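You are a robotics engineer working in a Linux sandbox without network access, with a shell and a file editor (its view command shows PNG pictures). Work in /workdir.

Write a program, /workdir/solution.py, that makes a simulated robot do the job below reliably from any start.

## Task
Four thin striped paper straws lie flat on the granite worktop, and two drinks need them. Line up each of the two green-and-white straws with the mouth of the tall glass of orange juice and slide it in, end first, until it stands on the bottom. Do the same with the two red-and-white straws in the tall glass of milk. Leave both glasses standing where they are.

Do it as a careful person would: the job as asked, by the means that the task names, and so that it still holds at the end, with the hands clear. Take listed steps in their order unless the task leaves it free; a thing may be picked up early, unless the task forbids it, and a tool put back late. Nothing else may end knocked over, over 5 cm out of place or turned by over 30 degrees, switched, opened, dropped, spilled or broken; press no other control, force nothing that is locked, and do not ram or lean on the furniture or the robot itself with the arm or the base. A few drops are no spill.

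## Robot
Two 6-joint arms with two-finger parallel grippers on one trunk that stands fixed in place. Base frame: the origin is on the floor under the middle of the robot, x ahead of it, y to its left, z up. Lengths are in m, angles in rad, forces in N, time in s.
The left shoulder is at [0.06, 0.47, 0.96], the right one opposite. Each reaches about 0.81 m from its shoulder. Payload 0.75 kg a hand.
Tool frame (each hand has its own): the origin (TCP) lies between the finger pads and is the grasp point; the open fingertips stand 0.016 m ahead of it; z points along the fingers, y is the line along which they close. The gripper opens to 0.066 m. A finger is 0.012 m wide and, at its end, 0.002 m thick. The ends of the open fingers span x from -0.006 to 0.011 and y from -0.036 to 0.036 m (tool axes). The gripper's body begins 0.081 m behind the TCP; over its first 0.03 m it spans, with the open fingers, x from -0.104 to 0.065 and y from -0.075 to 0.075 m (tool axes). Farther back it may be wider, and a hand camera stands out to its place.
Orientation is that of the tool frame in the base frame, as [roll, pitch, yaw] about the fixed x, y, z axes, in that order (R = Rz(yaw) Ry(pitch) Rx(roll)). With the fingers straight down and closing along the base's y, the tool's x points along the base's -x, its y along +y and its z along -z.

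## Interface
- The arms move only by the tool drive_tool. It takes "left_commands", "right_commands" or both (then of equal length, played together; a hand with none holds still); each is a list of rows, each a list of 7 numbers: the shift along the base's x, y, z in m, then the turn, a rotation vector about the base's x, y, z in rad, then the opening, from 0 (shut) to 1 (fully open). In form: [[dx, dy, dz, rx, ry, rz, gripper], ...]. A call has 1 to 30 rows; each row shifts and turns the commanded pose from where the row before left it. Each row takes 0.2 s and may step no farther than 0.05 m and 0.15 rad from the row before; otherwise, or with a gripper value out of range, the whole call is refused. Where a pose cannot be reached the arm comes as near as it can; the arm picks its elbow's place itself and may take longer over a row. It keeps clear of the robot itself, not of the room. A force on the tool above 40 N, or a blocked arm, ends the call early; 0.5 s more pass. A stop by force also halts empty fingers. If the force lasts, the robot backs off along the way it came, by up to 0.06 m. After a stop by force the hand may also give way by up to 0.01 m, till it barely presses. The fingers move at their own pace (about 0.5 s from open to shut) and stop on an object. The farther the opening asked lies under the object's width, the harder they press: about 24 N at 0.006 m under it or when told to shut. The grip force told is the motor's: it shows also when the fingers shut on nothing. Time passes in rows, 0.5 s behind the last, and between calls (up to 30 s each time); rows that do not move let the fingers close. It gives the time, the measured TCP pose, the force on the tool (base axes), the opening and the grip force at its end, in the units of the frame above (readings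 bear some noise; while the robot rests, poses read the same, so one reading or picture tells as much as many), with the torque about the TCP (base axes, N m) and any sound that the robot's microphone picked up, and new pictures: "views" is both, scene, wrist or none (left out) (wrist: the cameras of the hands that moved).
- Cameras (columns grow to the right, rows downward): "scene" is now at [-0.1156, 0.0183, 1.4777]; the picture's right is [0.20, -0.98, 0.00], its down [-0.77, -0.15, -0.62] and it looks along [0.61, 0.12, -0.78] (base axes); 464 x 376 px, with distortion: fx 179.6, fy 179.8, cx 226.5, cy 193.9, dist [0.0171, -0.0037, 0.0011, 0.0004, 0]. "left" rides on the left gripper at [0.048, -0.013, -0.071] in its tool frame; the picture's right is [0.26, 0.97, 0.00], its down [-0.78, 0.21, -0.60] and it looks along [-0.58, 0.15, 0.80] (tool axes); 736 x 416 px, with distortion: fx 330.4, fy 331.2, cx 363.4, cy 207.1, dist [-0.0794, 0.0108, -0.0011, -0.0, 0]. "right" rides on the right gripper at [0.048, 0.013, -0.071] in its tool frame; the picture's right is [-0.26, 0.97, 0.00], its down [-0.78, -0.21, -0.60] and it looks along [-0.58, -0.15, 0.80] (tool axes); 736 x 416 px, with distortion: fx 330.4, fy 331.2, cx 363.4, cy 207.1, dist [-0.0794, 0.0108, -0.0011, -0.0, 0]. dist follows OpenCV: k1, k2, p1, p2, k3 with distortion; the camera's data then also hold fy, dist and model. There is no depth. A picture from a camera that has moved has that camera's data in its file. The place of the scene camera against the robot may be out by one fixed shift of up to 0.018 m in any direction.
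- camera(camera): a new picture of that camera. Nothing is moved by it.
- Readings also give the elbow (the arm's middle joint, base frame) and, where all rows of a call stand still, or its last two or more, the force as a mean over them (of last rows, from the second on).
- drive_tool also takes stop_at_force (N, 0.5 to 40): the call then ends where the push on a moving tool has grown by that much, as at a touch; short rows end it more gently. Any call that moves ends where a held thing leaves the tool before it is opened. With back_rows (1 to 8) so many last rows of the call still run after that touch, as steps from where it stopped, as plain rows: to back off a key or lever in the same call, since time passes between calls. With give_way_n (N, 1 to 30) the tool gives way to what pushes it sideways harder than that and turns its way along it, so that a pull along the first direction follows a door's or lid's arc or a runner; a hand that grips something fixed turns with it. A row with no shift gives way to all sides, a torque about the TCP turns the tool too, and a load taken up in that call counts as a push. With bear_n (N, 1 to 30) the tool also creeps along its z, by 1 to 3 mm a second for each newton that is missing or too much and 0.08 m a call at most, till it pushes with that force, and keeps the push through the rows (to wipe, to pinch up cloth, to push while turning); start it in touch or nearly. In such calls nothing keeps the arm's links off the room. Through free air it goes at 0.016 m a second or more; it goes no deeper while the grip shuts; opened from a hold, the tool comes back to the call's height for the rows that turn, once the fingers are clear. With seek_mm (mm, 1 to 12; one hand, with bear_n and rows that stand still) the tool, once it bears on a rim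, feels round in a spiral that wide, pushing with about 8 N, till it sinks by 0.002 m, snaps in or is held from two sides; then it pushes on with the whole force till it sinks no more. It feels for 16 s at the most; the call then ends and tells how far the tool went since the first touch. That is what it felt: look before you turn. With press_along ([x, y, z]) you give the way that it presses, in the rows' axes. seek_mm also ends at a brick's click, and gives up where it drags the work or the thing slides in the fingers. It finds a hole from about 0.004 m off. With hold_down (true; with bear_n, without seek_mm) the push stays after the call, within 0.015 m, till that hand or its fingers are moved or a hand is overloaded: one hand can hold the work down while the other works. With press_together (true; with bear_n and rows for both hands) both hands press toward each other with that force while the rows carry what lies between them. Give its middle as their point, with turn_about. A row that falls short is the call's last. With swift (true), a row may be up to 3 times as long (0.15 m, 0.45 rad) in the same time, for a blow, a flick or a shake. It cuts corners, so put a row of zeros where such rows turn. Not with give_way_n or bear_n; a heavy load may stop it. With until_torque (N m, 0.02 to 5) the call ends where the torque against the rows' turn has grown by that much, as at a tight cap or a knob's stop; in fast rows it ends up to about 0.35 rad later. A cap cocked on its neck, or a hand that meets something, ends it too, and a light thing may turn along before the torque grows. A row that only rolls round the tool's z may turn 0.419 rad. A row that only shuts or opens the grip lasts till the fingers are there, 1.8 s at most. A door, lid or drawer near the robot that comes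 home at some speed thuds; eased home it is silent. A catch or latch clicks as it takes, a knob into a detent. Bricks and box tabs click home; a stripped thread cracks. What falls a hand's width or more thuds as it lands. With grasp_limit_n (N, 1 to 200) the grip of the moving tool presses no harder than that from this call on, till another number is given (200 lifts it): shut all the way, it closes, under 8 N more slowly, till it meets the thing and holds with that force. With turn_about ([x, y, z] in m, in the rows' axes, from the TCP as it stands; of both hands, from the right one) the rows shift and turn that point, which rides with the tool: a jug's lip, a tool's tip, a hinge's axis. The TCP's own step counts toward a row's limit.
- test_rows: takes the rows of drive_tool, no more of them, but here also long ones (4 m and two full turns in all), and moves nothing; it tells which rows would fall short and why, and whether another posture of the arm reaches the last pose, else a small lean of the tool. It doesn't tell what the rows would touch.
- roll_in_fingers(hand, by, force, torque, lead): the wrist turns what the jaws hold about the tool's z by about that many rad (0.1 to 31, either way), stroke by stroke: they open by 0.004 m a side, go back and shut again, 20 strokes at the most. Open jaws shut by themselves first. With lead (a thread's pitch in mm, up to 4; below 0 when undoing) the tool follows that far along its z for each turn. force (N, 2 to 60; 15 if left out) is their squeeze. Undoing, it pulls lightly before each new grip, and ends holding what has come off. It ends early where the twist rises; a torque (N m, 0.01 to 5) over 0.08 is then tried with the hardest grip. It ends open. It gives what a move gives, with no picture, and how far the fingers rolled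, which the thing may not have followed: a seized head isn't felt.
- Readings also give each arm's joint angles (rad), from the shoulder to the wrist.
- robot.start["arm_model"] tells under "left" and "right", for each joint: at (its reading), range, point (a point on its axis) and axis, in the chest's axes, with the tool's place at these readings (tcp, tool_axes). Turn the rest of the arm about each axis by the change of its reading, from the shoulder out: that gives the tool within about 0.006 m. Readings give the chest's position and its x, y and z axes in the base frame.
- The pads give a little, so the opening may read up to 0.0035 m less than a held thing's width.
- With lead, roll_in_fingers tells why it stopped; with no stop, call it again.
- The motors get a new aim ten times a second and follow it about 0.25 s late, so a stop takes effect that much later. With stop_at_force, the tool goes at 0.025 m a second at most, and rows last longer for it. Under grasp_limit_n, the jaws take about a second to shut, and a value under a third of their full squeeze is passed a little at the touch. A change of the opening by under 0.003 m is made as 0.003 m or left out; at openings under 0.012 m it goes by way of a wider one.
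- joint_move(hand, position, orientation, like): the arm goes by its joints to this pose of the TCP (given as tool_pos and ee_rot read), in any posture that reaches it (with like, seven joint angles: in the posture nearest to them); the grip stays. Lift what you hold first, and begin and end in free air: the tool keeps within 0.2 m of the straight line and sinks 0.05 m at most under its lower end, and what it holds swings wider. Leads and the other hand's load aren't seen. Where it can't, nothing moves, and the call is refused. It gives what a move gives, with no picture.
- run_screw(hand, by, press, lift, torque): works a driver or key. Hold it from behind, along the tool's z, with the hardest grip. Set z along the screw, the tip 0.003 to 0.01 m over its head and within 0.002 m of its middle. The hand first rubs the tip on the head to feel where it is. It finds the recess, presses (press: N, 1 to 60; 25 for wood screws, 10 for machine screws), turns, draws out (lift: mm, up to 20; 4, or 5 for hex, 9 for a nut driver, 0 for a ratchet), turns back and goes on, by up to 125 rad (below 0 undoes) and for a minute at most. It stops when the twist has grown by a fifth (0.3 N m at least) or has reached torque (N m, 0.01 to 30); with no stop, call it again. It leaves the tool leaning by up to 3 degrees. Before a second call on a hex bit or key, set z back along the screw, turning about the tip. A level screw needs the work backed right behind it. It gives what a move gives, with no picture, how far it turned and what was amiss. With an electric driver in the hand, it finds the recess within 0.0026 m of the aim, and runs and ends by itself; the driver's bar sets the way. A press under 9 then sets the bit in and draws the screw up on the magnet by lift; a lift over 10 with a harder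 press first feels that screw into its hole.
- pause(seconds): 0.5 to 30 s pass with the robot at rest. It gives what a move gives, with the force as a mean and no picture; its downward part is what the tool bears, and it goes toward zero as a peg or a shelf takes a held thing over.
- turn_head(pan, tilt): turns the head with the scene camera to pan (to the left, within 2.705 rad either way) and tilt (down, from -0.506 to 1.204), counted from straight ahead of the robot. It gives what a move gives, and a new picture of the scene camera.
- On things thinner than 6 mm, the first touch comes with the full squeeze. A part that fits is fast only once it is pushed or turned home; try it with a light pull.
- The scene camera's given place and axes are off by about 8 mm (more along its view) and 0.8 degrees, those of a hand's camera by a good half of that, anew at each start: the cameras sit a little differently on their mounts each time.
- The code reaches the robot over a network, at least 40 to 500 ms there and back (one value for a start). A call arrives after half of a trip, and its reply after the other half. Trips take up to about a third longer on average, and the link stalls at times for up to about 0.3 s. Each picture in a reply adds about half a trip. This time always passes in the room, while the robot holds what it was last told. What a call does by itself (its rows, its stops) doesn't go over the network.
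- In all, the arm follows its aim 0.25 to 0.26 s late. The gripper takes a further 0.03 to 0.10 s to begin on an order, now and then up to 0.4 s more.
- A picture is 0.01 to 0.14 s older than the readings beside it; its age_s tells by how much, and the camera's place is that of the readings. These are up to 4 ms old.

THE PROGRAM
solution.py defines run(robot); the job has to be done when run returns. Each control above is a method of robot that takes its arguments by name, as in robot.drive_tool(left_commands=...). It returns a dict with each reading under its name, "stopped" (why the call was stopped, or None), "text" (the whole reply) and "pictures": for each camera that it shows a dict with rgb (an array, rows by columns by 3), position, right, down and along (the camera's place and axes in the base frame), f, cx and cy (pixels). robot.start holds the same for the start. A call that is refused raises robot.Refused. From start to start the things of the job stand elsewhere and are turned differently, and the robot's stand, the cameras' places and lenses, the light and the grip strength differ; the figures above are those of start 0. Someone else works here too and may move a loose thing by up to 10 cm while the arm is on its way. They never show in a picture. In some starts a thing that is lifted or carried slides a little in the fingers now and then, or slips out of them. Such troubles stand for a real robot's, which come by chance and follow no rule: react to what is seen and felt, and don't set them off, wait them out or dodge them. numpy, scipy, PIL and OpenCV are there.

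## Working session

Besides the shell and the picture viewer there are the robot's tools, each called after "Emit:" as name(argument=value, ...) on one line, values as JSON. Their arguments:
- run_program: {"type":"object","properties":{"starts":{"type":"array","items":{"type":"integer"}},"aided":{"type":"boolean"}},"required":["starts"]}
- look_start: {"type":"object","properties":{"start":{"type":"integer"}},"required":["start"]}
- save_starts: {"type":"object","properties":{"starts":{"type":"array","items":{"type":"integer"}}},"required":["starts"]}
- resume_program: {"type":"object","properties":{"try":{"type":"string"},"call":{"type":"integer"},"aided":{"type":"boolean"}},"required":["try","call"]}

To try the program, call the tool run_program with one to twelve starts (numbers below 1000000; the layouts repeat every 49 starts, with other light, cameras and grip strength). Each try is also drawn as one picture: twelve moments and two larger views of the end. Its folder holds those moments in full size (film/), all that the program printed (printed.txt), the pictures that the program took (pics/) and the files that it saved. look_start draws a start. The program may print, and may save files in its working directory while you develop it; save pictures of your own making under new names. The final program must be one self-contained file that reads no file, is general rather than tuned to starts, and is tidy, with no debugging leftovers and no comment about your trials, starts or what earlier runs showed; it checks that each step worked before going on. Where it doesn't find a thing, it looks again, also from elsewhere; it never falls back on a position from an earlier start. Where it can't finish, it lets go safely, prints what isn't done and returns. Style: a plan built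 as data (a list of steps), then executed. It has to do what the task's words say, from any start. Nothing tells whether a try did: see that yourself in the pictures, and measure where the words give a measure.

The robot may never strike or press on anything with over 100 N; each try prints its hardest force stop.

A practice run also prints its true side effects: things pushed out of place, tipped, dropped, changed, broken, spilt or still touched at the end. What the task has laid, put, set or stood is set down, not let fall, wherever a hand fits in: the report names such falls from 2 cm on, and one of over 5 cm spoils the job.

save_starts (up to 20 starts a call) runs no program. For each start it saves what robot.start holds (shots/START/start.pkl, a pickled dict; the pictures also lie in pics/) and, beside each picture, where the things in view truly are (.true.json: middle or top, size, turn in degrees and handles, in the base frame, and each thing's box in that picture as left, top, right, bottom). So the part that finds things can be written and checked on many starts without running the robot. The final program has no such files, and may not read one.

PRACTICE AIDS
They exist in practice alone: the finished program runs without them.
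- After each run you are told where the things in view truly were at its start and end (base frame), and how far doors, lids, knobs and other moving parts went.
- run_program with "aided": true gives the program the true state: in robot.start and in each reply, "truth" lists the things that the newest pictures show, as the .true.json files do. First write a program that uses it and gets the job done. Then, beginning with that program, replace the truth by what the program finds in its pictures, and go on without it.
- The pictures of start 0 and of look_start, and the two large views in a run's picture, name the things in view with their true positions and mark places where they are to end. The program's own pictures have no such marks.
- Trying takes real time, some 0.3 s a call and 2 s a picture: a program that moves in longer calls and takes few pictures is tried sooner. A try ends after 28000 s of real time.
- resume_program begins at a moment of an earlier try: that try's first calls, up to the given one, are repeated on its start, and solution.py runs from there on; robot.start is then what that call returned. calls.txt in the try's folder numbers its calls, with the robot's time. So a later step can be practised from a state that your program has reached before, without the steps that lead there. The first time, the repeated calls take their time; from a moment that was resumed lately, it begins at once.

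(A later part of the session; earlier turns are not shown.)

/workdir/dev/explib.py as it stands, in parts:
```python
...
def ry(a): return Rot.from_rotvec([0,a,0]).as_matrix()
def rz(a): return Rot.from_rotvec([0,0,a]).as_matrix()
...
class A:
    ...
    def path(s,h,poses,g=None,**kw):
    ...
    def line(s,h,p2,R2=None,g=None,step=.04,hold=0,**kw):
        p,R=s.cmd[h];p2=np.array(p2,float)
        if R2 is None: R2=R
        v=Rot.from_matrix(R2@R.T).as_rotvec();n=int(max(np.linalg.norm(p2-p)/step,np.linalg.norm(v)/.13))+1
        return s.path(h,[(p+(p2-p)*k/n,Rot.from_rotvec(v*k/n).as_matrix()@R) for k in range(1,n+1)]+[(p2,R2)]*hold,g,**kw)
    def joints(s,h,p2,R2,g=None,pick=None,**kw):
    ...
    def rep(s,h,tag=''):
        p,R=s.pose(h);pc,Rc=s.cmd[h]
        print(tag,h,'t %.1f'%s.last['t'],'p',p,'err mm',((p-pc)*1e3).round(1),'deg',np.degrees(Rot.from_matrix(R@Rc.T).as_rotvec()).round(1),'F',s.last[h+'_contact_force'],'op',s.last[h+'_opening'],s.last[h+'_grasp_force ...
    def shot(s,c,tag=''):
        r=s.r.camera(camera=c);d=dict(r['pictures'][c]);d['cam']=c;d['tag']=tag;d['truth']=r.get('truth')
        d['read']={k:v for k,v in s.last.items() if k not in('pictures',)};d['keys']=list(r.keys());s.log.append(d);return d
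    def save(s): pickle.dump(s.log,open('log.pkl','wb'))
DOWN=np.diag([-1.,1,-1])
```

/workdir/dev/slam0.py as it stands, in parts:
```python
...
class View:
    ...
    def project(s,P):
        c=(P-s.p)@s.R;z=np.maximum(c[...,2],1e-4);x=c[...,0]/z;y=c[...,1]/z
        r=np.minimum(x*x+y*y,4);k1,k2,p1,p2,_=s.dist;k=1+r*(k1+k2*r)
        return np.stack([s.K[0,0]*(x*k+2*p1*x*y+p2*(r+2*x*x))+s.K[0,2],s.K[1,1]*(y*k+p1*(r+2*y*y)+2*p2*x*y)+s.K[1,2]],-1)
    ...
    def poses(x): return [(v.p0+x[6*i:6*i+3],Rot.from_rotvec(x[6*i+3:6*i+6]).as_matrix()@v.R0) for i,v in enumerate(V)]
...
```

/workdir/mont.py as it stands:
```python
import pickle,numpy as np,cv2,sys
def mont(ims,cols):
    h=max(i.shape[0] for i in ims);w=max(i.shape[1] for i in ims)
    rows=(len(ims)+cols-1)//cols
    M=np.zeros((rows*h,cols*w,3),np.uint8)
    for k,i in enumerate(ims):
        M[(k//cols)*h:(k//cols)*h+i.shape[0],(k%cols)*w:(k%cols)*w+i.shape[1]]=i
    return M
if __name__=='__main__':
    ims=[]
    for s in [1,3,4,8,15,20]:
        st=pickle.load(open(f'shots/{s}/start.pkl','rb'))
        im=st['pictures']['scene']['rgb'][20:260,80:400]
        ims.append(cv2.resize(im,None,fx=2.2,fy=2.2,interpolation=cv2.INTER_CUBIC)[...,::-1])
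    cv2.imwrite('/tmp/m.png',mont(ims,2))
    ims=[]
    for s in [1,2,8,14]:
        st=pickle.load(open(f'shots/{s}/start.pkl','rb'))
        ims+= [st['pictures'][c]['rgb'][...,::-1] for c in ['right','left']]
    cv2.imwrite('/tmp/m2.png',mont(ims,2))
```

Emit:
run_program(starts=[0], aided=true)

```text
start 0: the program ran to its end; ended at 58 s after 45 calls; force stops 0; side effects: none; picture: runs/007_start0/film.png
truly, at the start (base frame, m): paper straw middle [0.55, 0.25, 0.903], turned -90.0 degrees; glass top [0.612, 0.198, 0.914], turned 153.0 degrees; paper straw middle [0.458, 0.277, 0.903], turned 126.0 degrees; paper straw middle [0.355, -0.049, 0.903], turned -107.0 degrees; glass top [0.446, -0.035, 0.914], turned 24.0 degrees; paper straw middle [0.604, -0.235, 0.903], turned -162.0 degrees; tall glass middle [0.446, -0.035, 0.975], turned 24.0 degrees; tall glass middle [0.612, 0.198, 0.975], turned 153.0 degrees; top island storage unit drawer middle [0.552, -0.12, 0.78], slid to 0.0 (shut 0.0, open 0.475)
truly, at the end (base frame, m): paper straw middle [0.55, 0.25, 0.903], turned -90.0 degrees; glass top [0.612, 0.198, 0.914], turned 153.0 degrees; paper straw middle [0.458, 0.277, 0.903], turned 126.0 degrees; paper straw middle [0.355, -0.049, 0.903], turned -107.0 degrees; glass top [0.446, -0.035, 0.914], turned 24.0 degrees; paper straw middle [0.604, -0.235, 0.903], turned -162.0 degrees; tall glass middle [0.612, 0.198, 0.975], turned 153.0 degrees; tall glass middle [0.446, -0.035, 0.975], turned 24.0 degrees; vegetable peeler middle [0.807, 0.16, 0.943], turned -150.0 degrees; foot end of the peeled banana middle [0.738, 0.442, 0.942], turned 104.0 degrees; banana peel middle [0.732, 0.484, 0.936], turned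 -90.0 degrees; carrot peeling middle [0.832, 0.156, 0.91], turned -156.0 degrees; lower middle banana chunk middle [0.774, 0.45, 0.94], turned 104.0 degrees; carrot peeling middle [0.844, 0.217, 0.906], turned -96.0 degrees; glass dish middle [0.856, 0.208, 0.934], turned -85.0 degrees; chopping board middle [0.78, 0.437, 0.911], turned -90.0 degrees
truly, parts that move: top island storage unit drawer slides from 0 (shut) to 475 (open) mm: 0 at the start, 0 to 0 on the way, 0 at the end; right island crockery cupboard door turns from 0 (shut) to 108 (open) degrees: 0 at the start, 0 to 0 on the way, 0 at the end; peeler swivel turns from -30 (shut) to 30 (open) degrees: 18.7 at the start, 18.7 to 18.7 on the way, 18.7 at the end
] op 0.03 0.1 None
z cmd 0.9220 left t 16.5 p [0.4119 0.3401 0.927 ] err mm [-1.9  1.2  5. ] deg [-0.8  0.6  0.2] F [-2.3, 0.3, 4.3] op 0.03 0.1 None
z cmd 0.9190 left t 17.8 p [0.4124 0.3401 0.9258] err mm [-1.4  1.2  6.8] deg [-0.8  0.4  0.2] F [2.4, -1.0, 6.8] op 0.03 0.0 None
z cmd 0.9160 left t 19.1 p [0.4128 0.3399 0.9214] err mm [-1.   1.   5.4] deg [-0.8  0.4  0.1] F [2.7, -0.8, 6.0] op 0.03 0.0 None
z cmd 0.9130 left t 20.4 p [0.4127 0.3399 0.9188] err mm [-1.1  1.   5.8] deg [-0.8  0.4  0.1] F [2.9, -1.6, 6.6] op 0.03 0.0 None
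z cmd 0.9100 left t 21.7 p [0.4132 0.34   0.9166] err mm [-0.6  1.1  6.6] deg [-0.8  0.4  0.1] F [5.6, -2.5, 11.7] op 0.0299 0.1 None
z cmd 0.9070 left t 23.0 p [0.4135 0.3402 0.9166] err mm [-0.3  1.3  9.6] deg [-0.8  0.3  0.1] F [4.9, -2.0, 16.5] op 0.0304 0.9 None
z cmd 0.9040 left t 24.3 p [0.4136 0.3403 0.9166] err mm [-0.2  1.4 12.6] deg [-0.9 -0.1 -0. ] F [2.8, 0.1, 21.6] op 0.0307 1.5 None
z cmd 0.9010 left t 25.6 p [0.4137 0.3404 0.9166] err mm [-0.1  1.5 15.6] deg [-1.1 -0.2 -0. ] F [3.2, -1.2, 26.5] op 0.0307 2.3 None
shut left t 33.1 p [0.4112 0.3386 0.9165] err mm [-2.6 -0.3 15.5] deg [-1.2  0.1 -0.2] F [-10.7, 3.0, 21.9] op 0.0246 3.9 None
lift left t 35.3 p [0.4092 0.3409 0.9407] err mm [ -4.6   2.  -10.3] deg [-0.1  2.7 -0.3] F [0.0, 0.0, -8.2] op 0.0 10.0 None
 left t 37.6 p [0.411  0.3413 1.1498] err mm [-1.   1.3 -0.2] deg [-0.7  0.9  0.1] F [-14.1, 5.6, -10.9] op 0.0 9.3 None
  q want [ 0.9823  0.1727  1.1783 -0.3758  0.743  -1.1564] got [ 0.977  0.227  1.133 -0.319  0.803 -1.215]
 right t 39.3 p [ 0.4235 -0.0122  1.1973] err mm [  3.5   7.8 -22.7] deg [-3.4  3.1  0.8] F [0.8, 2.3, -5.5] op 0.066 0.0 None
  q want [-0.3019  0.255   1.2328 -1.4179  0.5045 -1.7446] got [-0.311  0.257  1.215 -1.33   0.503 -1.82 ]
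 left t 47.0 p [0.611  0.1952 1.259 ] err mm [-1.  -2.8 -1. ] deg [1.5 0.8 0.1] F [-7.0, 0.6, 1.1] op 0.0 9.7 None
 left t 49.6 p [0.6124 0.1969 1.1732] err mm [ 0.4 -1.1  3.2] deg [1.1 0.6 0.6] F [2.2, -2.5, 5.6] op 0.0 9.3 None
 left t 51.4 p [0.6115 0.1974 1.103 ] err mm [-0.5 -0.6  3. ] deg [1.1 0.7 0.5] F [1.9, -2.2, 6.4] op 0.0 9.4 None
 left t 53.2 p [0.6116 0.1977 1.0904] err mm [-0.4 -0.3  2.4] deg [1.  0.8 0.5] F [2.1, -1.9, 7.0] op 0.0 9.6 None
open left t 55.7 p [0.6116 0.1979 1.089 ] err mm [-0.4 -0.1  1. ] deg [1.1 0.8 0.6] F [1.1, -1.9, 5.6] op 0.023 0.1 None
back left t 57.5 p [0.5684 0.2469 1.0733] err mm [  5.2  -1.3 -14.8] deg [1.1 2.8 1. ] F [14.8, -5.3, -2.2] op 0.023 0.0 None
```

```bash
cd /workdir; head -14 runs/007_start0/printed.txt | cut -c1-170; python3 - <<'E'
import pickle,cv2,numpy as np
from mont import mont
L=pickle.load(open('runs/007_start0/log.pkl','rb'))
print([(i,d['cam'],d['tag']) for i,d in enumerate(L)])
ims=[L[i]['rgb'][...,::-1] for i in [1,4,5,9,13,16]]
cv2.imwrite('/tmp/m.png',mont(ims,2))
E
```

```text
  q want [ 0.8911 -0.0896  1.2235 -0.0859  1.7191  0.2661] got [ 0.883 -0.061  1.196 -0.065  1.738  0.264]
  q want [-0.3538  0.0528  1.5195  0.      1.5693  0.5887] got [-0.347  0.084  1.503 -0.017  1.593  0.593]
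 left t 4.1 p [0.4135 0.3388 1.0499] err mm [ 1.5 -1.2 -6.1] deg [-0.2  2.3  0.2] F [16.5, -5.7, 6.3] op 0.066 0.1 None
  q want [ 1.2415  0.2843  1.2429 -0.3819  0.7808 -1.0747] got [ 1.232  0.288  1.204 -0.335  0.838 -1.11 ]
 right t 8.3 p [0.3001 0.0665 1.1247] err mm [ 0.1 -3.5  4.7] deg [-1.   1.7 -0.1] F [0.6, -0.8, 5.1] op 0.066 0.1 None
 left t 9.6 p [0.4102 0.3411 0.9534] err mm [-1.8  1.1  7.4] deg [-0.8  0.4  0.2] F [1.4, -1.5, 6.3] op 0.03 0.0 None
 left t 11.1 p [0.4098 0.3411 0.9497] err mm [-4.   2.2  3.7] deg [-0.8  0.7  0.2] F [-7.6, 3.9, 0.5] op 0.03 0.1 None
 left t 12.6 p [0.4127 0.34   0.9373] err mm [-1.1  1.1  6.3] deg [-0.8  0.4  0.2] F [1.7, -0.7, 6.8] op 0.03 0.0 None
z cmd 0.9280 left t 13.9 p [0.4124 0.3401 0.9341] err mm [-1.4  1.2  6.1] deg [-0.8  0.4  0.2] F [2.2, -0.7, 5.7] op 0.03 0.0 None
z cmd 0.9250 left t 15.2 p [0.4127 0.3399 0.9308] err mm [-1.1  1.   5.8] deg [-0.8  0.4  0.2] F [2.3, -0.5, 5.0] op 0.03 0.1 None
z cmd 0.9220 left t 16.5 p [0.4119 0.3401 0.927 ] err mm [-1.9  1.2  5. ] deg [-0.8  0.6  0.2] F [-2.3, 0.3, 4.3] op 0.03 0.1 None
z cmd 0.9190 left t 17.8 p [0.4124 0.3401 0.9258] err mm [-1.4  1.2  6.8] deg [-0.8  0.4  0.2] F [2.4, -1.0, 6.8] op 0.03 0.0 None
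z cmd 0.9160 left t 19.1 p [0.4128 0.3399 0.9214] err mm [-1.   1.   5.4] deg [-0.8  0.4  0.1] F [2.7, -0.8, 6.0] op 0.03 0.0 None
z cmd 0.9130 left t 20.4 p [0.4127 0.3399 0.9188] err mm [-1.1  1.   5.8] deg [-0.8  0.4  0.1] F [2.9, -1.6, 6.6] op 0.03 0.0 None
[(0, 'left', 'look'), (1, 'left', 'hover'), (2, 'right', 'hover'), (3, 'left', 'down'), (4, 'right', 'down'), (5, 'left', 'shut'), (6, 'left', 'lift'), (7, 'right', 'lift'), (8, 'left', 'above'), (9, 'right', 'above'), (10, 'scene', 'above'), (11, 'right', 'half'), (12, 'right', 'in'), (13, 'right', 'in2'), (14, 'left', 'in2'), (15, 'right', 'open'), (16, 'right', 'back'), (17, 'left', 'back')]
```

View /tmp/m.png

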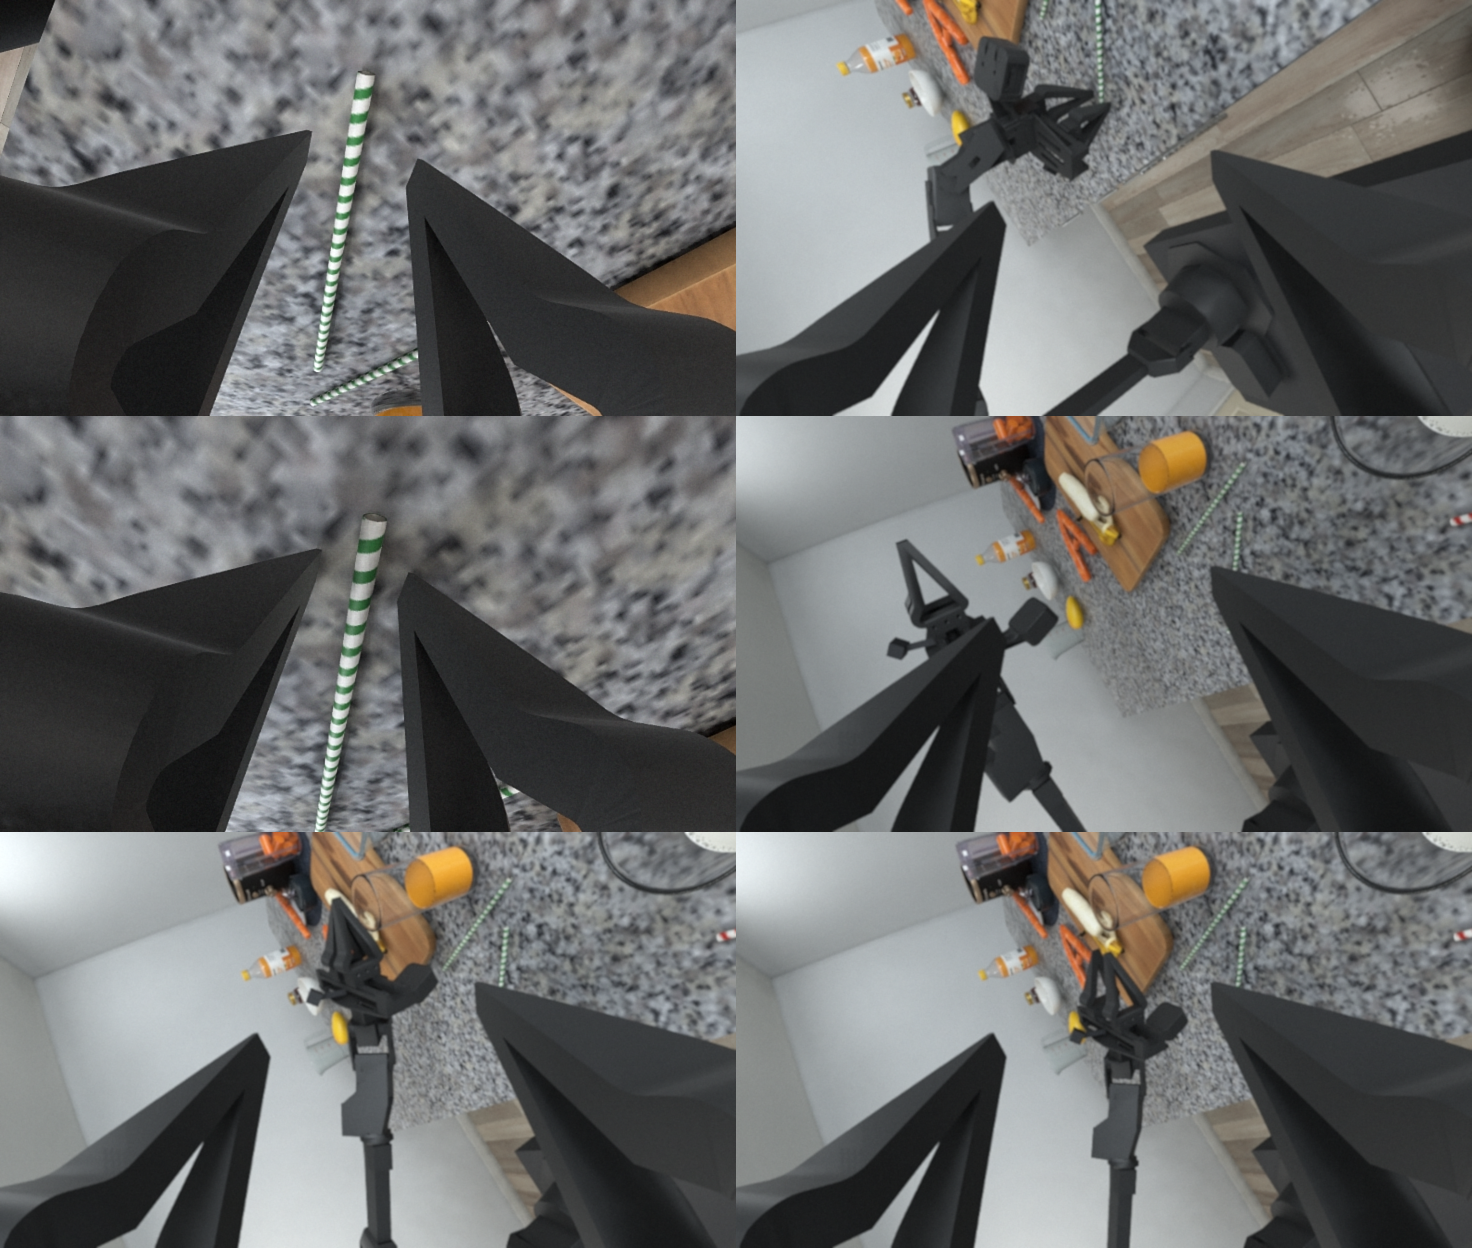

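```bash
cd /workdir; cat dev/explib.py > solution.py; cat >> solution.py <<'E'
def run(robot):
    a=A(robot);h='left';o='right'
    a.joints(o,[.3,-.2,1.2],rz(.6)@ry(-.3)@DOWN)
    R=rz(np.radians(-54))@DOWN;g=np.array([.412,.340,.916])
    a.joints(h,g+[0,0,.14],R);a.rep(h)
    a.joints(o,[.42,-.02,1.22],rz(.85)@ry(-1.1)@rz(1.57)@DOWN);a.rep(o)
    a.line(h,g+[0,0,.02],g=.4);a.rep(h)
    a.line(h,g+[0,0,-.012],step=.004,hold=1);a.rep(h)
    a.line(h,g+[0,0,-.004],step=.004,hold=1);a.rep(h)
    a.line(h,a.cmd[h][0],g=0.,hold=1,grasp_limit_n=8);a.rep(h,'shut');print(a.last['text']);a.shot(h,'shut')
    a.line(h,a.cmd[h][0]+[0,0,.05],step=.01);a.rep(h,'lift');a.shot(h,'lift')
    a.line(h,[.412,.34,1.15]);a.rep(h)
    RI=rz(-.8)@ry(-1.57)@rz(np.pi)@DOWN;G=np.array([.612,.198,0])
    a.joints(h,G+[0,0,1.26],RI);a.rep(h);a.shot(h,'above');a.shot(o,'above');a.shot('scene','above')
    a.line(h,G+[0,0,1.17],step=.02);a.rep(h);a.shot(o,'half')
    a.line(h,G+[0,0,1.10],step=.02);a.rep(h);a.shot(o,'in')
    a.line(h,G+[0,0,1.085],step=.004);a.rep(h);a.shot(o,'in2');a.shot(h,'in2')
    for f in (12,16,24,200):
        a.line(h,a.cmd[h][0],hold=5,grasp_limit_n=f);a.rep(h,str(f))
    a.shot(h,'hard')
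    a.line(h,a.cmd[h][0],g=0.35,hold=4);a.rep(h,'open');a.shot(o,'open')
    a.line(h,a.cmd[h][0]-RI[:,2]*.07+[0,0,.02],step=.02);a.rep(h,'back');a.shot(o,'back');a.shot(h,'back')
    a.save()
E
```

```text
(no output)
```

Emit:
run_program(starts=[0], aided=true)

```text
start 0: the program ran to its end; ended at 47 s after 33 calls; force stops 0; side effects: straws straw7 broken; picture: runs/008_start0/film.png
truly, at the start (base frame, m): paper straw middle [0.55, 0.25, 0.903], turned -90.0 degrees; glass top [0.612, 0.198, 0.914], turned 153.0 degrees; paper straw middle [0.458, 0.277, 0.903], turned 126.0 degrees; paper straw middle [0.355, -0.049, 0.903], turned -107.0 degrees; glass top [0.446, -0.035, 0.914], turned 24.0 degrees; paper straw middle [0.604, -0.235, 0.903], turned -162.0 degrees; tall glass middle [0.446, -0.035, 0.975], turned 24.0 degrees; tall glass middle [0.612, 0.198, 0.975], turned 153.0 degrees; top island storage unit drawer middle [0.552, -0.12, 0.78], slid to 0.0 (shut 0.0, open 0.475)
truly, at the end (base frame, m): paper straw middle [0.55, 0.25, 0.903], turned -90.0 degrees; glass top [0.612, 0.198, 0.914], turned 153.0 degrees; paper straw middle [0.615, 0.181, 1.01], turned -107.0 degrees; paper straw middle [0.355, -0.049, 0.903], turned -107.0 degrees; glass top [0.446, -0.035, 0.914], turned 24.0 degrees; paper straw middle [0.604, -0.235, 0.903], turned -162.0 degrees; tall glass middle [0.612, 0.198, 0.975], turned 153.0 degrees; tall glass middle [0.446, -0.035, 0.975], turned 24.0 degrees; vegetable peeler middle [0.807, 0.16, 0.943], turned -150.0 degrees; foot end of the peeled banana middle [0.738, 0.442, 0.942], turned 104.0 degrees; banana peel middle [0.732, 0.484, 0.936], turned -90.0 degrees; lower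 middle banana chunk middle [0.774, 0.45, 0.94], turned 104.0 degrees; carrot peeling middle [0.844, 0.217, 0.906], turned -96.0 degrees; glass dish middle [0.856, 0.208, 0.934], turned -85.0 degrees; chopping board middle [0.78, 0.437, 0.911], turned -90.0 degrees; peeler swivel middle [0.854, 0.192, 0.909], turned to 18.7 degrees (shut -30.0, open 30.0)
truly, parts that move: top island storage unit drawer slides from 0 (shut) to 475 (open) mm: 0 at the start, 0 to 0 on the way, 0 at the end; right island crockery cupboard door turns from 0 (shut) to 108 (open) degrees: 0 at the start, 0 to 0 on the way, 0 at the end; peeler swivel turns from -30 (shut) to 30 (open) degrees: 18.7 at the start, 18.7 to 18.7 on the way, 18.7 at the end
0.5, 5.1] op 0.0042 8.0 None
t: 16.4
left_tool_pos: [0.4103, 0.3408, 0.9166]
left_ee_rot: [-3.124, 0.007, 2.197]
left_contact_force: [0.9, -0.5, 5.1]
left_mean force: [0.1, -0.2, 5.09]
left_wrist_torque: [0.02, 0.17, 0.0]
left_opening: 0.0042
left_grasp_force: 8.0
left_joint angles: [0.344, 0.154, 0.0, 1.871, 0.019, 1.124, -0.609]
left_elbow: [0.1579, 0.435, 1.2471]
right_tool_pos: [0.4203, -0.022, 1.2208]
right_ee_rot: [-2.082, 0.009, -0.715]
right_contact_force: [-5.1, -7.8, -3.6]
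right_mean force: [-6.09, -8.89, -4.52]
right_wrist_torque: [-0.17, 0.28, 0.01]
right_opening: 0.066
right_grasp_force: 0.0
right_joint angles: [0.909, 0.171, 0.0, 1.154, -0.065, 0.759, -1.491]
right_elbow: [0.1268, -0.383, 1.245]
left joints allow a turn about the tool's z of: [2.443, -3.665]
chest position: [-0.0001, -0.0, 0.9598]
chest axes: [[1.0, 0.0, 0.0001], [0.0, 1.0, 0.0001], [-0.0001, -0.0001, 1.0]]
head pan, tilt: [0.199, 0.901]
lift left t 18.6 p [0.4077 0.342  0.9511] err mm [ -4.3   2.  -10.9] deg [-0.2  2.6 -0.3] F [-1.8, -0.7, -8.8] op 0.0042 7.2 None
 left t 20.6 p [0.4103 0.3418 1.1504] err mm [-1.7  1.8  0.4] deg [-0.8  0.8 -0.3] F [-15.0, 4.5, -11.6] op 0.0042 8.2 None
  q want [-0.3019  0.255   1.2328 -1.4179  0.5045 -1.7446] got [-0.309  0.257  1.213 -1.335  0.503 -1.819]
 left t 28.3 p [0.6115 0.196  1.261 ] err mm [-0.5 -2.   1. ] deg [1.2 0.7 0.1] F [-0.7, 0.6, 3.5] op 0.0042 8.0 None
 left t 30.9 p [0.6114 0.1973 1.1735] err mm [-0.6 -0.7  3.5] deg [0.9 0.7 0.7] F [1.6, -2.1, 6.9] op 0.0042 7.6 None
 left t 32.7 p [0.6122 0.1974 1.1034] err mm [ 0.2 -0.6  3.4] deg [1.  0.8 0.5] F [2.1, -1.8, 6.3] op 0.0042 8.1 None
 left t 34.5 p [0.6113 0.1973 1.0964] err mm [-0.7 -0.7 11.4] deg [0.4 0.  0.5] F [3.4, -1.7, 10.1] op 0.0042 7.7 None
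12 left t 37.0 p [0.6114 0.198  1.0953] err mm [-0.6  0.  10.3] deg [0.2 0.  0.7] F [1.9, -1.7, 7.6] op 0.004 12.0 None
16 left t 38.9 p [0.6112 0.1976 1.0952] err mm [-0.8 -0.4 10.2] deg [0.2 0.1 0.7] F [-0.7, -1.7, 5.8] op 0.0038 14.1 None
24 left t 40.8 p [0.6109 0.1972 1.0946] err mm [-1.1 -0.8  9.6] deg [0.4 0.1 0.5] F [1.5, -1.5, 7.9] op 0.0024 23.6 None
200 left t 42.7 p [0.6108 0.1972 1.0946] err mm [-1.2 -0.8  9.6] deg [0.4 0.1 0.5] F [2.2, -1.5, 7.5] op 0.0024 23.7 None
open left t 44.9 p [0.6122 0.1978 1.0867] err mm [ 0.2 -0.2  1.7] deg [0.6 0.9 0.8] F [-2.6, 0.9, 3.8] op 0.0234 0.1 None
back left t 46.7 p [0.5688 0.2471 1.0904] err mm [  5.6  -1.1 -14.7] deg [1.4 2.5 0.9] F [15.1, -4.9, -2.9] op 0.0234 0.0 None
```

```bash
cd /workdir; head -9 runs/008_start0/printed.txt | cut -c1-170; python3 - <<'E'
import pickle,cv2,numpy as np
from mont import mont
L=pickle.load(open('runs/008_start0/log.pkl','rb'))
print([(i,d['cam'],d['tag']) for i,d in enumerate(L)])
ims=[L[i]['rgb'][...,::-1] for i in [1,2,3,7,11,12]]
cv2.imwrite('/tmp/m.png',mont(ims,2))
E
```

```text
  q want [ 0.8911 -0.0896  1.2235 -0.0859  1.7191  0.2661] got [ 0.885 -0.058  1.19  -0.065  1.744  0.265]
  q want [-0.3538  0.0528  1.5195  0.      1.5693  0.5887] got [-0.347  0.08   1.506 -0.017  1.588  0.59 ]
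 left t 4.1 p [0.4131 0.3384 1.0499] err mm [ 1.1 -1.6 -6.1] deg [-0.3  2.1  0.3] F [16.4, -5.7, 6.3] op 0.066 0.1 None
  q want [ 0.9167  0.155   1.2025 -0.0937  0.6872 -1.4672] got [ 0.908  0.169  1.161 -0.063  0.761 -1.491]
 right t 8.1 p [ 0.42   -0.0232  1.2191] err mm [ 0.  -3.2 -0.9] deg [-1.6  2.2  0.1] F [-10.3, -13.8, -9.8] op 0.066 0.0 None
 left t 9.4 p [0.4102 0.3407 0.9439] err mm [-1.8  0.7  7.9] deg [-0.9  0.7 -0.2] F [2.6, -1.7, 6.0] op 0.026 0.1 None
 left t 12.1 p [0.4114 0.3408 0.9167] err mm [-0.6  0.8 12.7] deg [-1.   0.4 -0.3] F [2.3, -1.0, 22.5] op 0.0268 1.6 None
 left t 13.6 p [0.4106 0.3406 0.9168] err mm [-1.4  0.6  4.8] deg [-1.1  0.6 -0.3] F [-6.5, 2.0, 1.2] op 0.0259 0.1 None
shut left t 16.4 p [0.4103 0.3408 0.9166] err mm [-1.7  0.8  4.6] deg [-0.9  0.6 -0.1] F [0.9, -0.5, 5.1] op 0.0042 8.0 None
[(0, 'left', 'shut'), (1, 'left', 'lift'), (2, 'left', 'above'), (3, 'right', 'above'), (4, 'scene', 'above'), (5, 'right', 'half'), (6, 'right', 'in'), (7, 'right', 'in2'), (8, 'left', 'in2'), (9, 'left', 'hard'), (10, 'right', 'open'), (11, 'right', 'back'), (12, 'left', 'back')]
```

View /tmp/m.png

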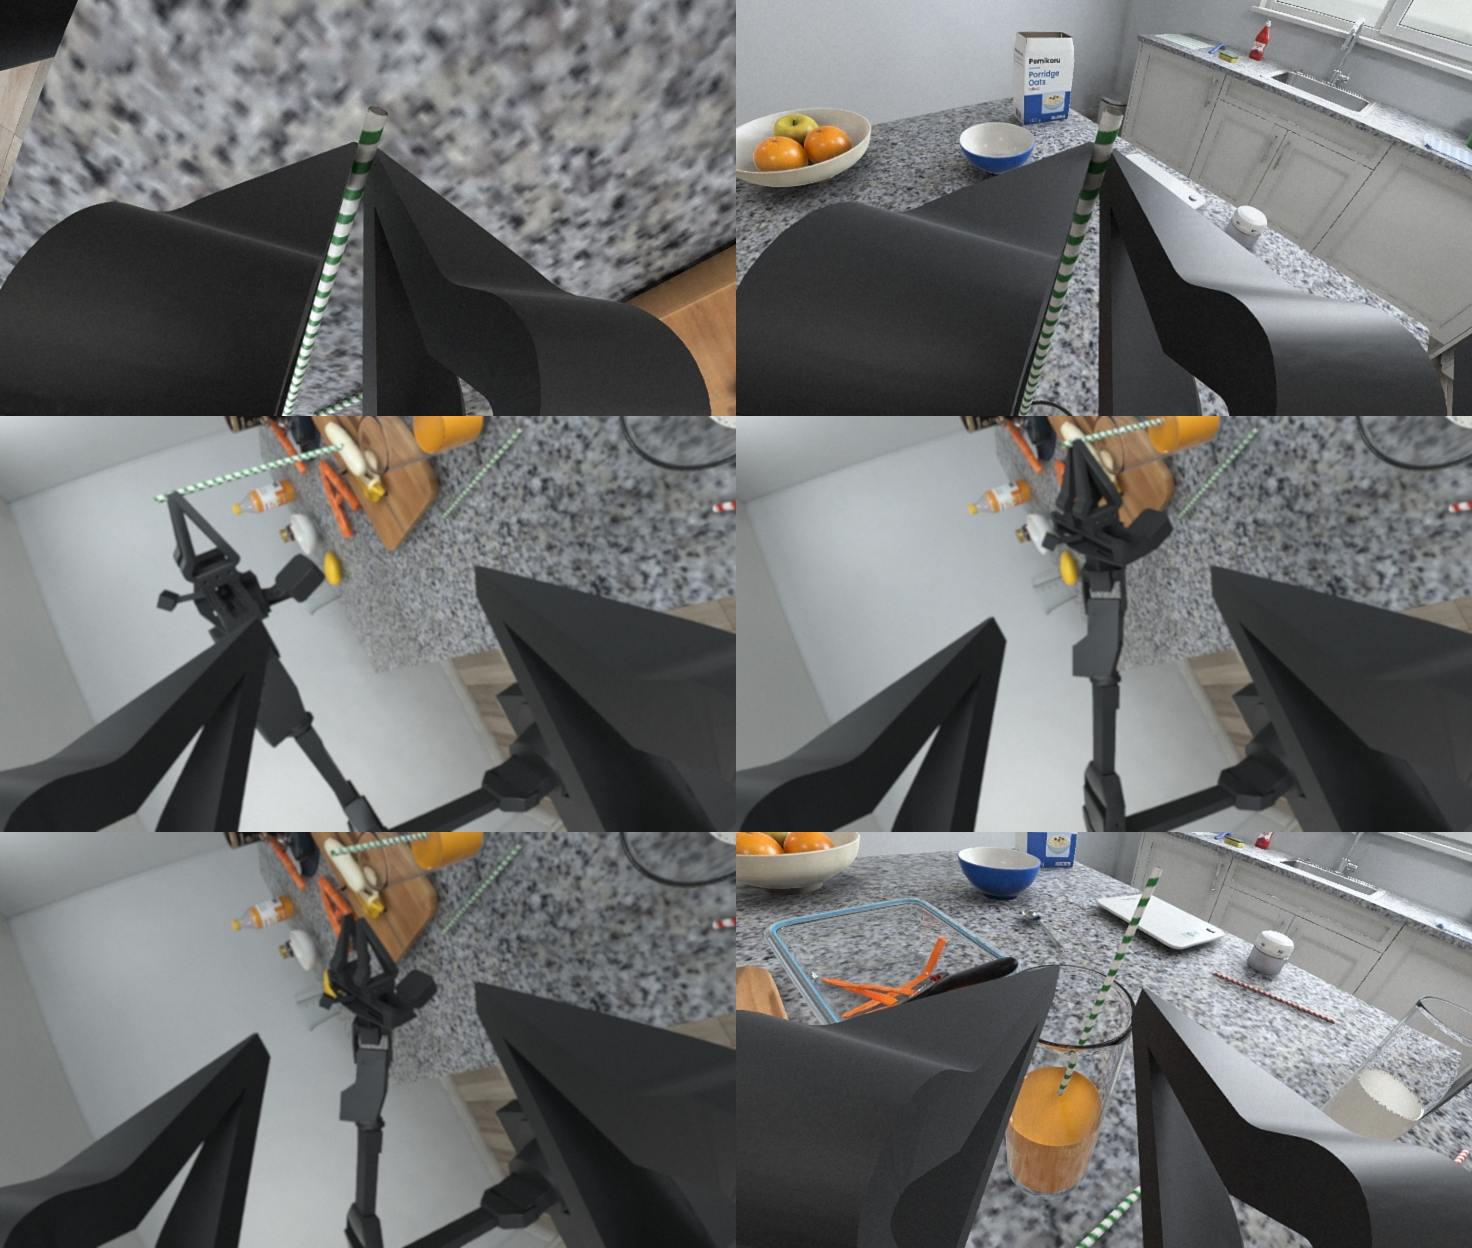

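```bash
cd /workdir; python3 - <<'E'
s=open('solution.py').read()
s=s.replace("for f in (12,16,24,200):","for f in (8,):").replace("G+[0,0,1.085]","G+[0,0,1.075]").replace("print(a.last['text']);","")
s=s.replace("a.shot(o,'half')","pass").replace("a.shot(o,'in')","pass").replace("a.shot(h,'hard')","pass").replace("a.shot(o,'open')","pass")
s=s.replace("    a.save()","    print([t for t in a.log[2]['truth'] if 'straw' in t['name']]);a.save()")
open('solution.py','w').write(s)
E
```

```text
(no output)
```

Emit:
run_program(starts=[0], aided=true)

```text
start 0: the program ran to its end; ended at 41 s after 26 calls; force stops 0; side effects: none; picture: runs/009_start0/film.png
truly, at the start (base frame, m): paper straw middle [0.55, 0.25, 0.903], turned -90.0 degrees; glass top [0.612, 0.198, 0.914], turned 153.0 degrees; paper straw middle [0.458, 0.277, 0.903], turned 126.0 degrees; paper straw middle [0.355, -0.049, 0.903], turned -107.0 degrees; glass top [0.446, -0.035, 0.914], turned 24.0 degrees; paper straw middle [0.604, -0.235, 0.903], turned -162.0 degrees; tall glass middle [0.446, -0.035, 0.975], turned 24.0 degrees; tall glass middle [0.612, 0.198, 0.975], turned 153.0 degrees; top island storage unit drawer middle [0.552, -0.12, 0.78], slid to 0.0 (shut 0.0, open 0.475)
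truly, at the end (base frame, m): paper straw middle [0.55, 0.25, 0.903], turned -90.0 degrees; glass top [0.612, 0.198, 0.914], turned 153.0 degrees; paper straw middle [0.6, 0.188, 1.035], turned -144.0 degrees; paper straw middle [0.355, -0.049, 0.903], turned -107.0 degrees; glass top [0.446, -0.035, 0.914], turned 24.0 degrees; paper straw middle [0.604, -0.235, 0.903], turned -162.0 degrees; tall glass middle [0.612, 0.198, 0.975], turned 153.0 degrees; tall glass middle [0.446, -0.035, 0.975], turned 24.0 degrees; vegetable peeler middle [0.807, 0.16, 0.943], turned -150.0 degrees; foot end of the peeled banana middle [0.738, 0.442, 0.942], turned 104.0 degrees; banana peel middle [0.732, 0.484, 0.936], turned -90.0 degrees; carrot peeling middle [0.832, 0.156, 0.91], turned -156.0 degrees; lower middle banana chunk middle [0.774, 0.45, 0.94], turned 104.0 degrees; carrot peeling middle [0.844, 0.217, 0.906], turned -96.0 degrees; glass dish middle [0.856, 0.208, 0.934], turned -85.0 degrees; chopping board middle [0.78, 0.437, 0.911], turned -90.0 degrees
truly, parts that move: top island storage unit drawer slides from 0 (shut) to 475 (open) mm: 0 at the start, 0 to 0 on the way, 0 at the end; right island crockery cupboard door turns from 0 (shut) to 108 (open) degrees: 0 at the start, 0 to 0 on the way, 0 at the end; peeler swivel turns from -30 (shut) to 30 (open) degrees: 18.7 at the start, 18.7 to 18.7 on the way, 18.7 at the end
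 q want [ 0.9167  0.155   1.2025 -0.0937  0.6872 -1.4672] got [ 0.909  0.169  1.159 -0.065  0.761 -1.491]
 right t 8.1 p [ 0.4197 -0.0226  1.2198] err mm [-0.3 -2.6 -0.2] deg [-1.6  2.   0.2] F [-8.0, -9.6, -5.9] op 0.066 0.0 None
 left t 9.4 p [0.4102 0.3407 0.9435] err mm [-1.8  0.7  7.5] deg [-0.9  0.7 -0.2] F [2.6, -1.7, 5.9] op 0.026 0.1 None
 left t 12.1 p [0.4113 0.3409 0.9165] err mm [-0.7  0.9 12.5] deg [-1.   0.2 -0.2] F [3.6, -1.4, 20.6] op 0.0266 1.3 None
 left t 13.6 p [0.4105 0.3406 0.9168] err mm [-1.5  0.6  4.8] deg [-1.1  0.6 -0.2] F [-8.9, 2.8, 0.4] op 0.0258 0.1 None
shut left t 16.6 p [0.4099 0.3409 0.9165] err mm [-2.1  0.9  4.5] deg [-0.9  0.7 -0.1] F [-1.0, -0.8, 6.9] op 0.0049 7.9 None
lift left t 18.9 p [0.4079 0.3414 0.9517] err mm [ -4.1   1.4 -10.3] deg [-0.3  2.5 -0.3] F [0.4, -0.8, -8.9] op 0.0049 7.5 None
 left t 20.8 p [0.41   0.3416 1.1505] err mm [-2.   1.6  0.5] deg [-0.9  0.8 -0.2] F [-15.0, 4.7, -11.6] op 0.0047 7.6 None
  q want [-0.3019  0.255   1.2328 -1.4179  0.5045 -1.7446] got [-0.309  0.258  1.213 -1.33   0.503 -1.82 ]
 left t 28.7 p [0.6117 0.1953 1.2598] err mm [-0.3 -2.7 -0.2] deg [1.4 0.7 0.1] F [-4.5, 1.6, 1.1] op 0.0047 7.3 None
 left t 31.3 p [0.6115 0.1971 1.1737] err mm [-0.5 -0.9  3.7] deg [1.1 0.6 0.7] F [1.5, -2.1, 6.8] op 0.0047 6.9 None
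 left t 32.8 p [0.6122 0.1975 1.1035] err mm [ 0.2 -0.5  3.5] deg [1.2 0.7 0.6] F [2.1, -1.8, 6.4] op 0.0048 7.6 None
 left t 34.9 p [0.6108 0.1973 1.0915] err mm [-1.2 -0.7 16.5] deg [ 0.2 -0.7  0.5] F [3.5, -1.8, 11.4] op 0.0049 8.4 None
8 left t 37.4 p [0.6105 0.1974 1.0904] err mm [-1.5 -0.6 15.4] deg [ 0.2 -0.5  0.5] F [2.8, -2.6, 9.6] op 0.0048 7.9 None
open left t 39.2 p [0.6117 0.198  1.078 ] err mm [-0.3  0.   3. ] deg [0.7 0.9 0.9] F [1.5, 1.3, 5.1] op 0.0228 0.0 None
back left t 40.8 p [0.5671 0.247  1.0791] err mm [  3.9  -1.2 -16. ] deg [1.3 2.7 1.1] F [14.3, -4.5, -3.5] op 0.0228 0.1 None
[{'name': 'paper straw', 'centre': [0.55, 0.25, 0.903], 'size': [0.197, 0.006, 0.006], 'yaw': -90.0, 'tilt': 0, 'foot_top_z': [0.9, 0.906]}, {'name': 'paper straw', 'centre': [0.622, 0.189, 1.176], 'size': [0.197, 0.006, 0.006], 'yaw': -109.0, 'tilt': 89, 'foot_top_z': [1.078, 1.274]}, {'name': 'paper straw', 'centre': [0.355, -0.049, 0.903], 'size': [0.197, 0.006, 0.006], 'yaw': -107.0, 'tilt': 0, 'foot_top_z': [0.9, 0.906]}, {'name': 'paper straw', 'centre': [0.604, -0.235, 0.903], 'size': [0.197, 0.006, 0.006], 'yaw': -162.0, 'tilt': 0, 'foot_top_z': [0.9, 0.906]}]
```

```bash
cd /workdir; ls -la --time-style=full-iso runs/009_start0 runs/009_start0/film | cut -c30-; python3 - <<'E'
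import pickle,cv2,numpy as np
from mont import mont
L=pickle.load(open('runs/009_start0/log.pkl','rb'))
for i,d in enumerate(L): print(i,d['cam'],d['tag'],[(t['centre'],t['tilt'],t['foot_top_z']) for t in d['truth'] if 'straw' in t['name'] and t['centre'][2]>.904])
ims=[L[i]['rgb'][...,::-1] for i in [5,6,7,8]]
cv2.imwrite('/tmp/m.png',mont(ims,2))
E
```

```text
096 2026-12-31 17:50:12.738543754 +0000 .
096 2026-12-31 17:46:42.438533700 +0000 ..
497 1970-01-01 00:00:00.000000000 +0000 calls.txt
096 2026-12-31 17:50:12.726543753 +0000 film
133 1970-01-01 00:00:00.000000000 +0000 film.png
295 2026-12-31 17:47:51.867758034 +0000 log.pkl
096 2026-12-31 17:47:51.855313085 +0000 pics
835 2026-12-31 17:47:51.862537019 +0000 printed.txt
811 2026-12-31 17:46:42.445077046 +0000 solution.py



96 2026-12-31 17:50:12.726543753 +0000 .
96 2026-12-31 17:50:12.738543754 +0000 ..
64 1970-01-01 00:00:00.000000000 +0000 00_0s.png
77 1970-01-01 00:00:00.000000000 +0000 01_8s.png
77 1970-01-01 00:00:00.000000000 +0000 02_8s.png
25 1970-01-01 00:00:00.000000000 +0000 03_14s.png
26 1970-01-01 00:00:00.000000000 +0000 04_19s.png
66 1970-01-01 00:00:00.000000000 +0000 05_28s.png
66 1970-01-01 00:00:00.000000000 +0000 06_28s.png
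94 1970-01-01 00:00:00.000000000 +0000 07_29s.png
07 1970-01-01 00:00:00.000000000 +0000 08_35s.png
42 1970-01-01 00:00:00.000000000 +0000 09_41s.png
42 1970-01-01 00:00:00.000000000 +0000 10_41s.png
01 1970-01-01 00:00:00.000000000 +0000 11_41s.png
0 left shut []
1 left lift [([0.448, 0.274, 0.937], 2, [0.931, 0.942])]
2 left above [([0.622, 0.189, 1.176], 89, [1.078, 1.274])]
3 right above [([0.622, 0.189, 1.176], 89, [1.078, 1.274])]
4 scene above [([0.622, 0.189, 1.176], 89, [1.078, 1.274])]
5 right in2 [([0.617, 0.187, 1.012], 89, [0.914, 1.11])]
6 left in2 [([0.617, 0.187, 1.012], 89, [0.914, 1.11])]
7 right back [([0.597, 0.19, 1.035], 102, [0.944, 1.126])]
8 left back [([0.6, 0.186, 1.035], 99, [0.944, 1.126])]
```

View /tmp/m.png

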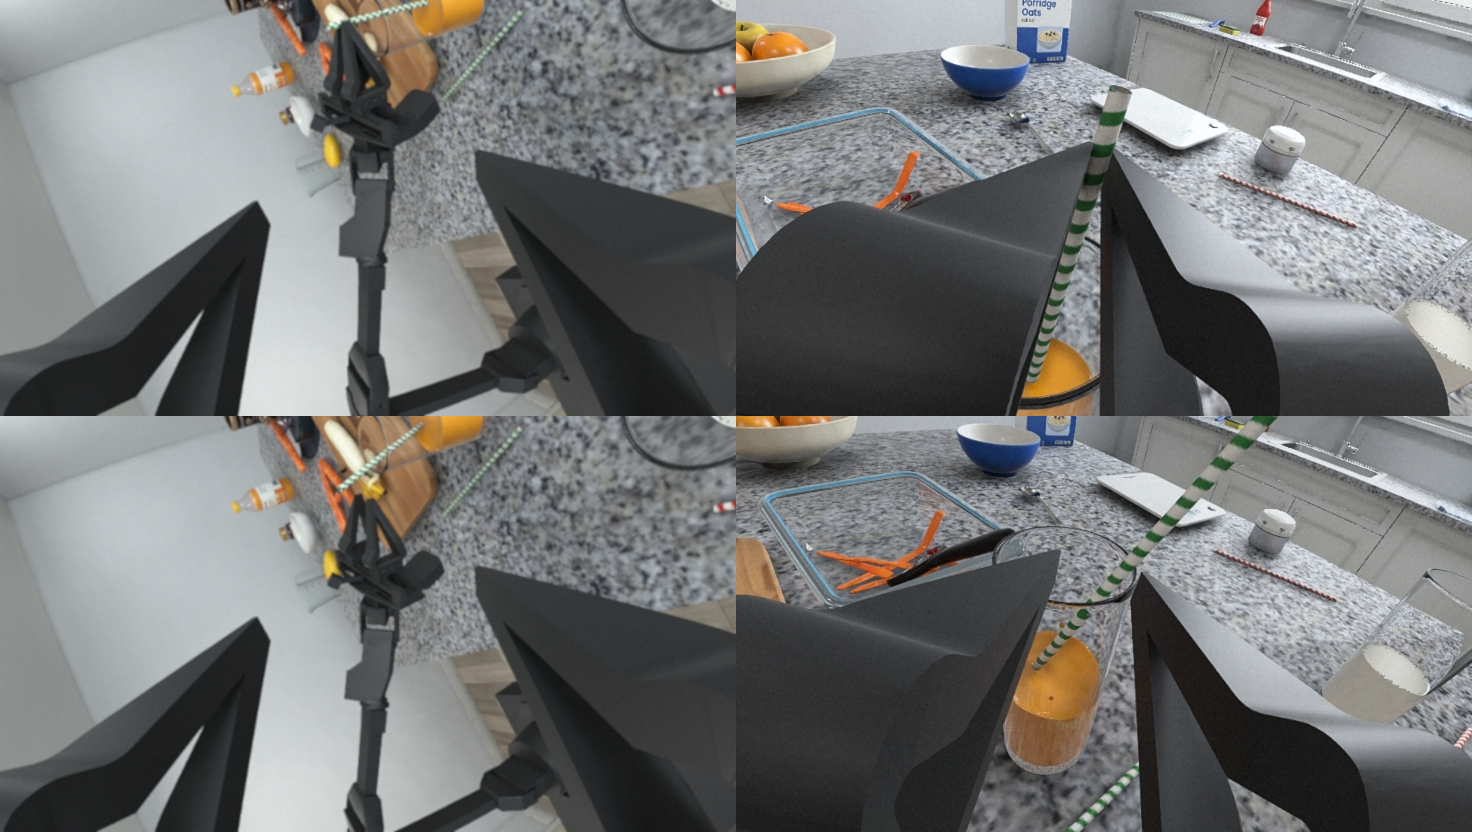

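```bash
cd /workdir; cat > dev/t1.py <<'E'
import sys;sys.path.insert(0,'dev');sys.path.insert(0,'.')
from slam0 import *
from mont import mont
def spheres(h):
    S=[]
    for s in(-1,1):
        S+=[(.002,s*(h+.001),.009,.009),(.002,s*(h+.005),-.008,.014),(0,s*(h+.009),-.028,.02),(-.012,s*(h+.013),-.052,.02),(.012,s*(h+.013),-.052,.02),(-.015,s*(h+.016),-.072,.022),(.015,s*(h+.016),-.072,.022)]
        S+=[(x,s*y,-.098,.024) for x in(-.015,.015) for y in(.02,.055)]
    S+=[(.052,0,-.082,.026),(-.085,0,-.11,.036),(-.045,0,-.12,.03),(0,0,-.14,.04),(0,0,-.18,.04),(0,0,-.21,.04)]
    return np.array(S)
L=pickle.load(open('runs/005_start0/log.pkl','rb'));P={i:(p,R) for i,p,R in pickle.load(open('/tmp/poses.pkl','rb'))}
M=pickle.load(open('runs/007_start0/log.pkl','rb'))
ims=[]
for i in (4,9):
    d=M[i];v=View(d);Rt=Rot.from_euler('xyz',d['read']['right_ee_rot']).as_matrix()
    v.R=Rot.from_rotvec(Rt@np.radians([.5,1.2,-2.5])).as_matrix()@v.R0; v.p=v.p0+Rt@[.009,0,0]
    Rl=Rot.from_euler('xyz',d['read']['left_ee_rot']).as_matrix()@Rot.from_rotvec(np.radians([0,0,3.5])).as_matrix();S=spheres(d['read']['left_opening']/2)
    W=S[:,:3]@Rl.T+d['read']['left_tool_pos'];im=cv2.resize(np.clip(255*(d['rgb']/255.)**.6,0,255).astype(np.uint8)[...,::-1],None,fx=3,fy=3)
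    uv=v.project(W)
    for c,w,s in zip(uv,W,S): cv2.circle(im,tuple((c*3).astype(int)),int(3*330*s[3]/((w-v.p)@v.R[:,2])),(0,255,255),1)
    c=(uv.mean(0)*3).astype(int);ims.append(im[max(0,c[1]-330):c[1]+330,max(0,c[0]-360):c[0]+360])
for i in (7,9):
    d=L[i];v=View(d);Rt=Rot.from_euler('xyz',d['read']['left_ee_rot']).as_matrix();o=(v.p0-d['read']['left_tool_pos'])@Rt;h=d['read']['left_opening']/2
    uu,vv=np.meshgrid(np.arange(736),np.arange(416));n=cv2.undistortPoints(np.c_[uu.ravel(),vv.ravel()].astype(np.float32)[:,None],v.K,v.dist)[:,0]
    dr=np.c_[n,np.ones(len(n))];dr/=np.linalg.norm(dr,axis=1)[:,None];dr=dr@v.R0.T@Rt;hid=np.zeros(len(dr),bool)
    for t in np.arange(.01,.125,.004):
        q=o+t*dr;b=.018-q[:,2];y=np.abs(q[:,1])-h
        hid|=(b>0)&(np.abs(q[:,0]-.002)<.009+.33*b)&(y>-.002)&(y<.006+.4*b)
    im=d['rgb'][...,::-1].copy();cs,_=cv2.findContours(hid.reshape(416,736).astype(np.uint8),cv2.RETR_LIST,cv2.CHAIN_APPROX_NONE);cv2.drawContours(im,cs,-1,(0,255,255),1);ims.append(im)
cv2.imwrite('/tmp/m.png',np.vstack([mont(ims[:2]+[np.zeros((2,736,3),np.uint8)],3)[:,:1472],mont(ims[2:],2)]))
E
python3 dev/t1.py
```

```text
(no output)
```

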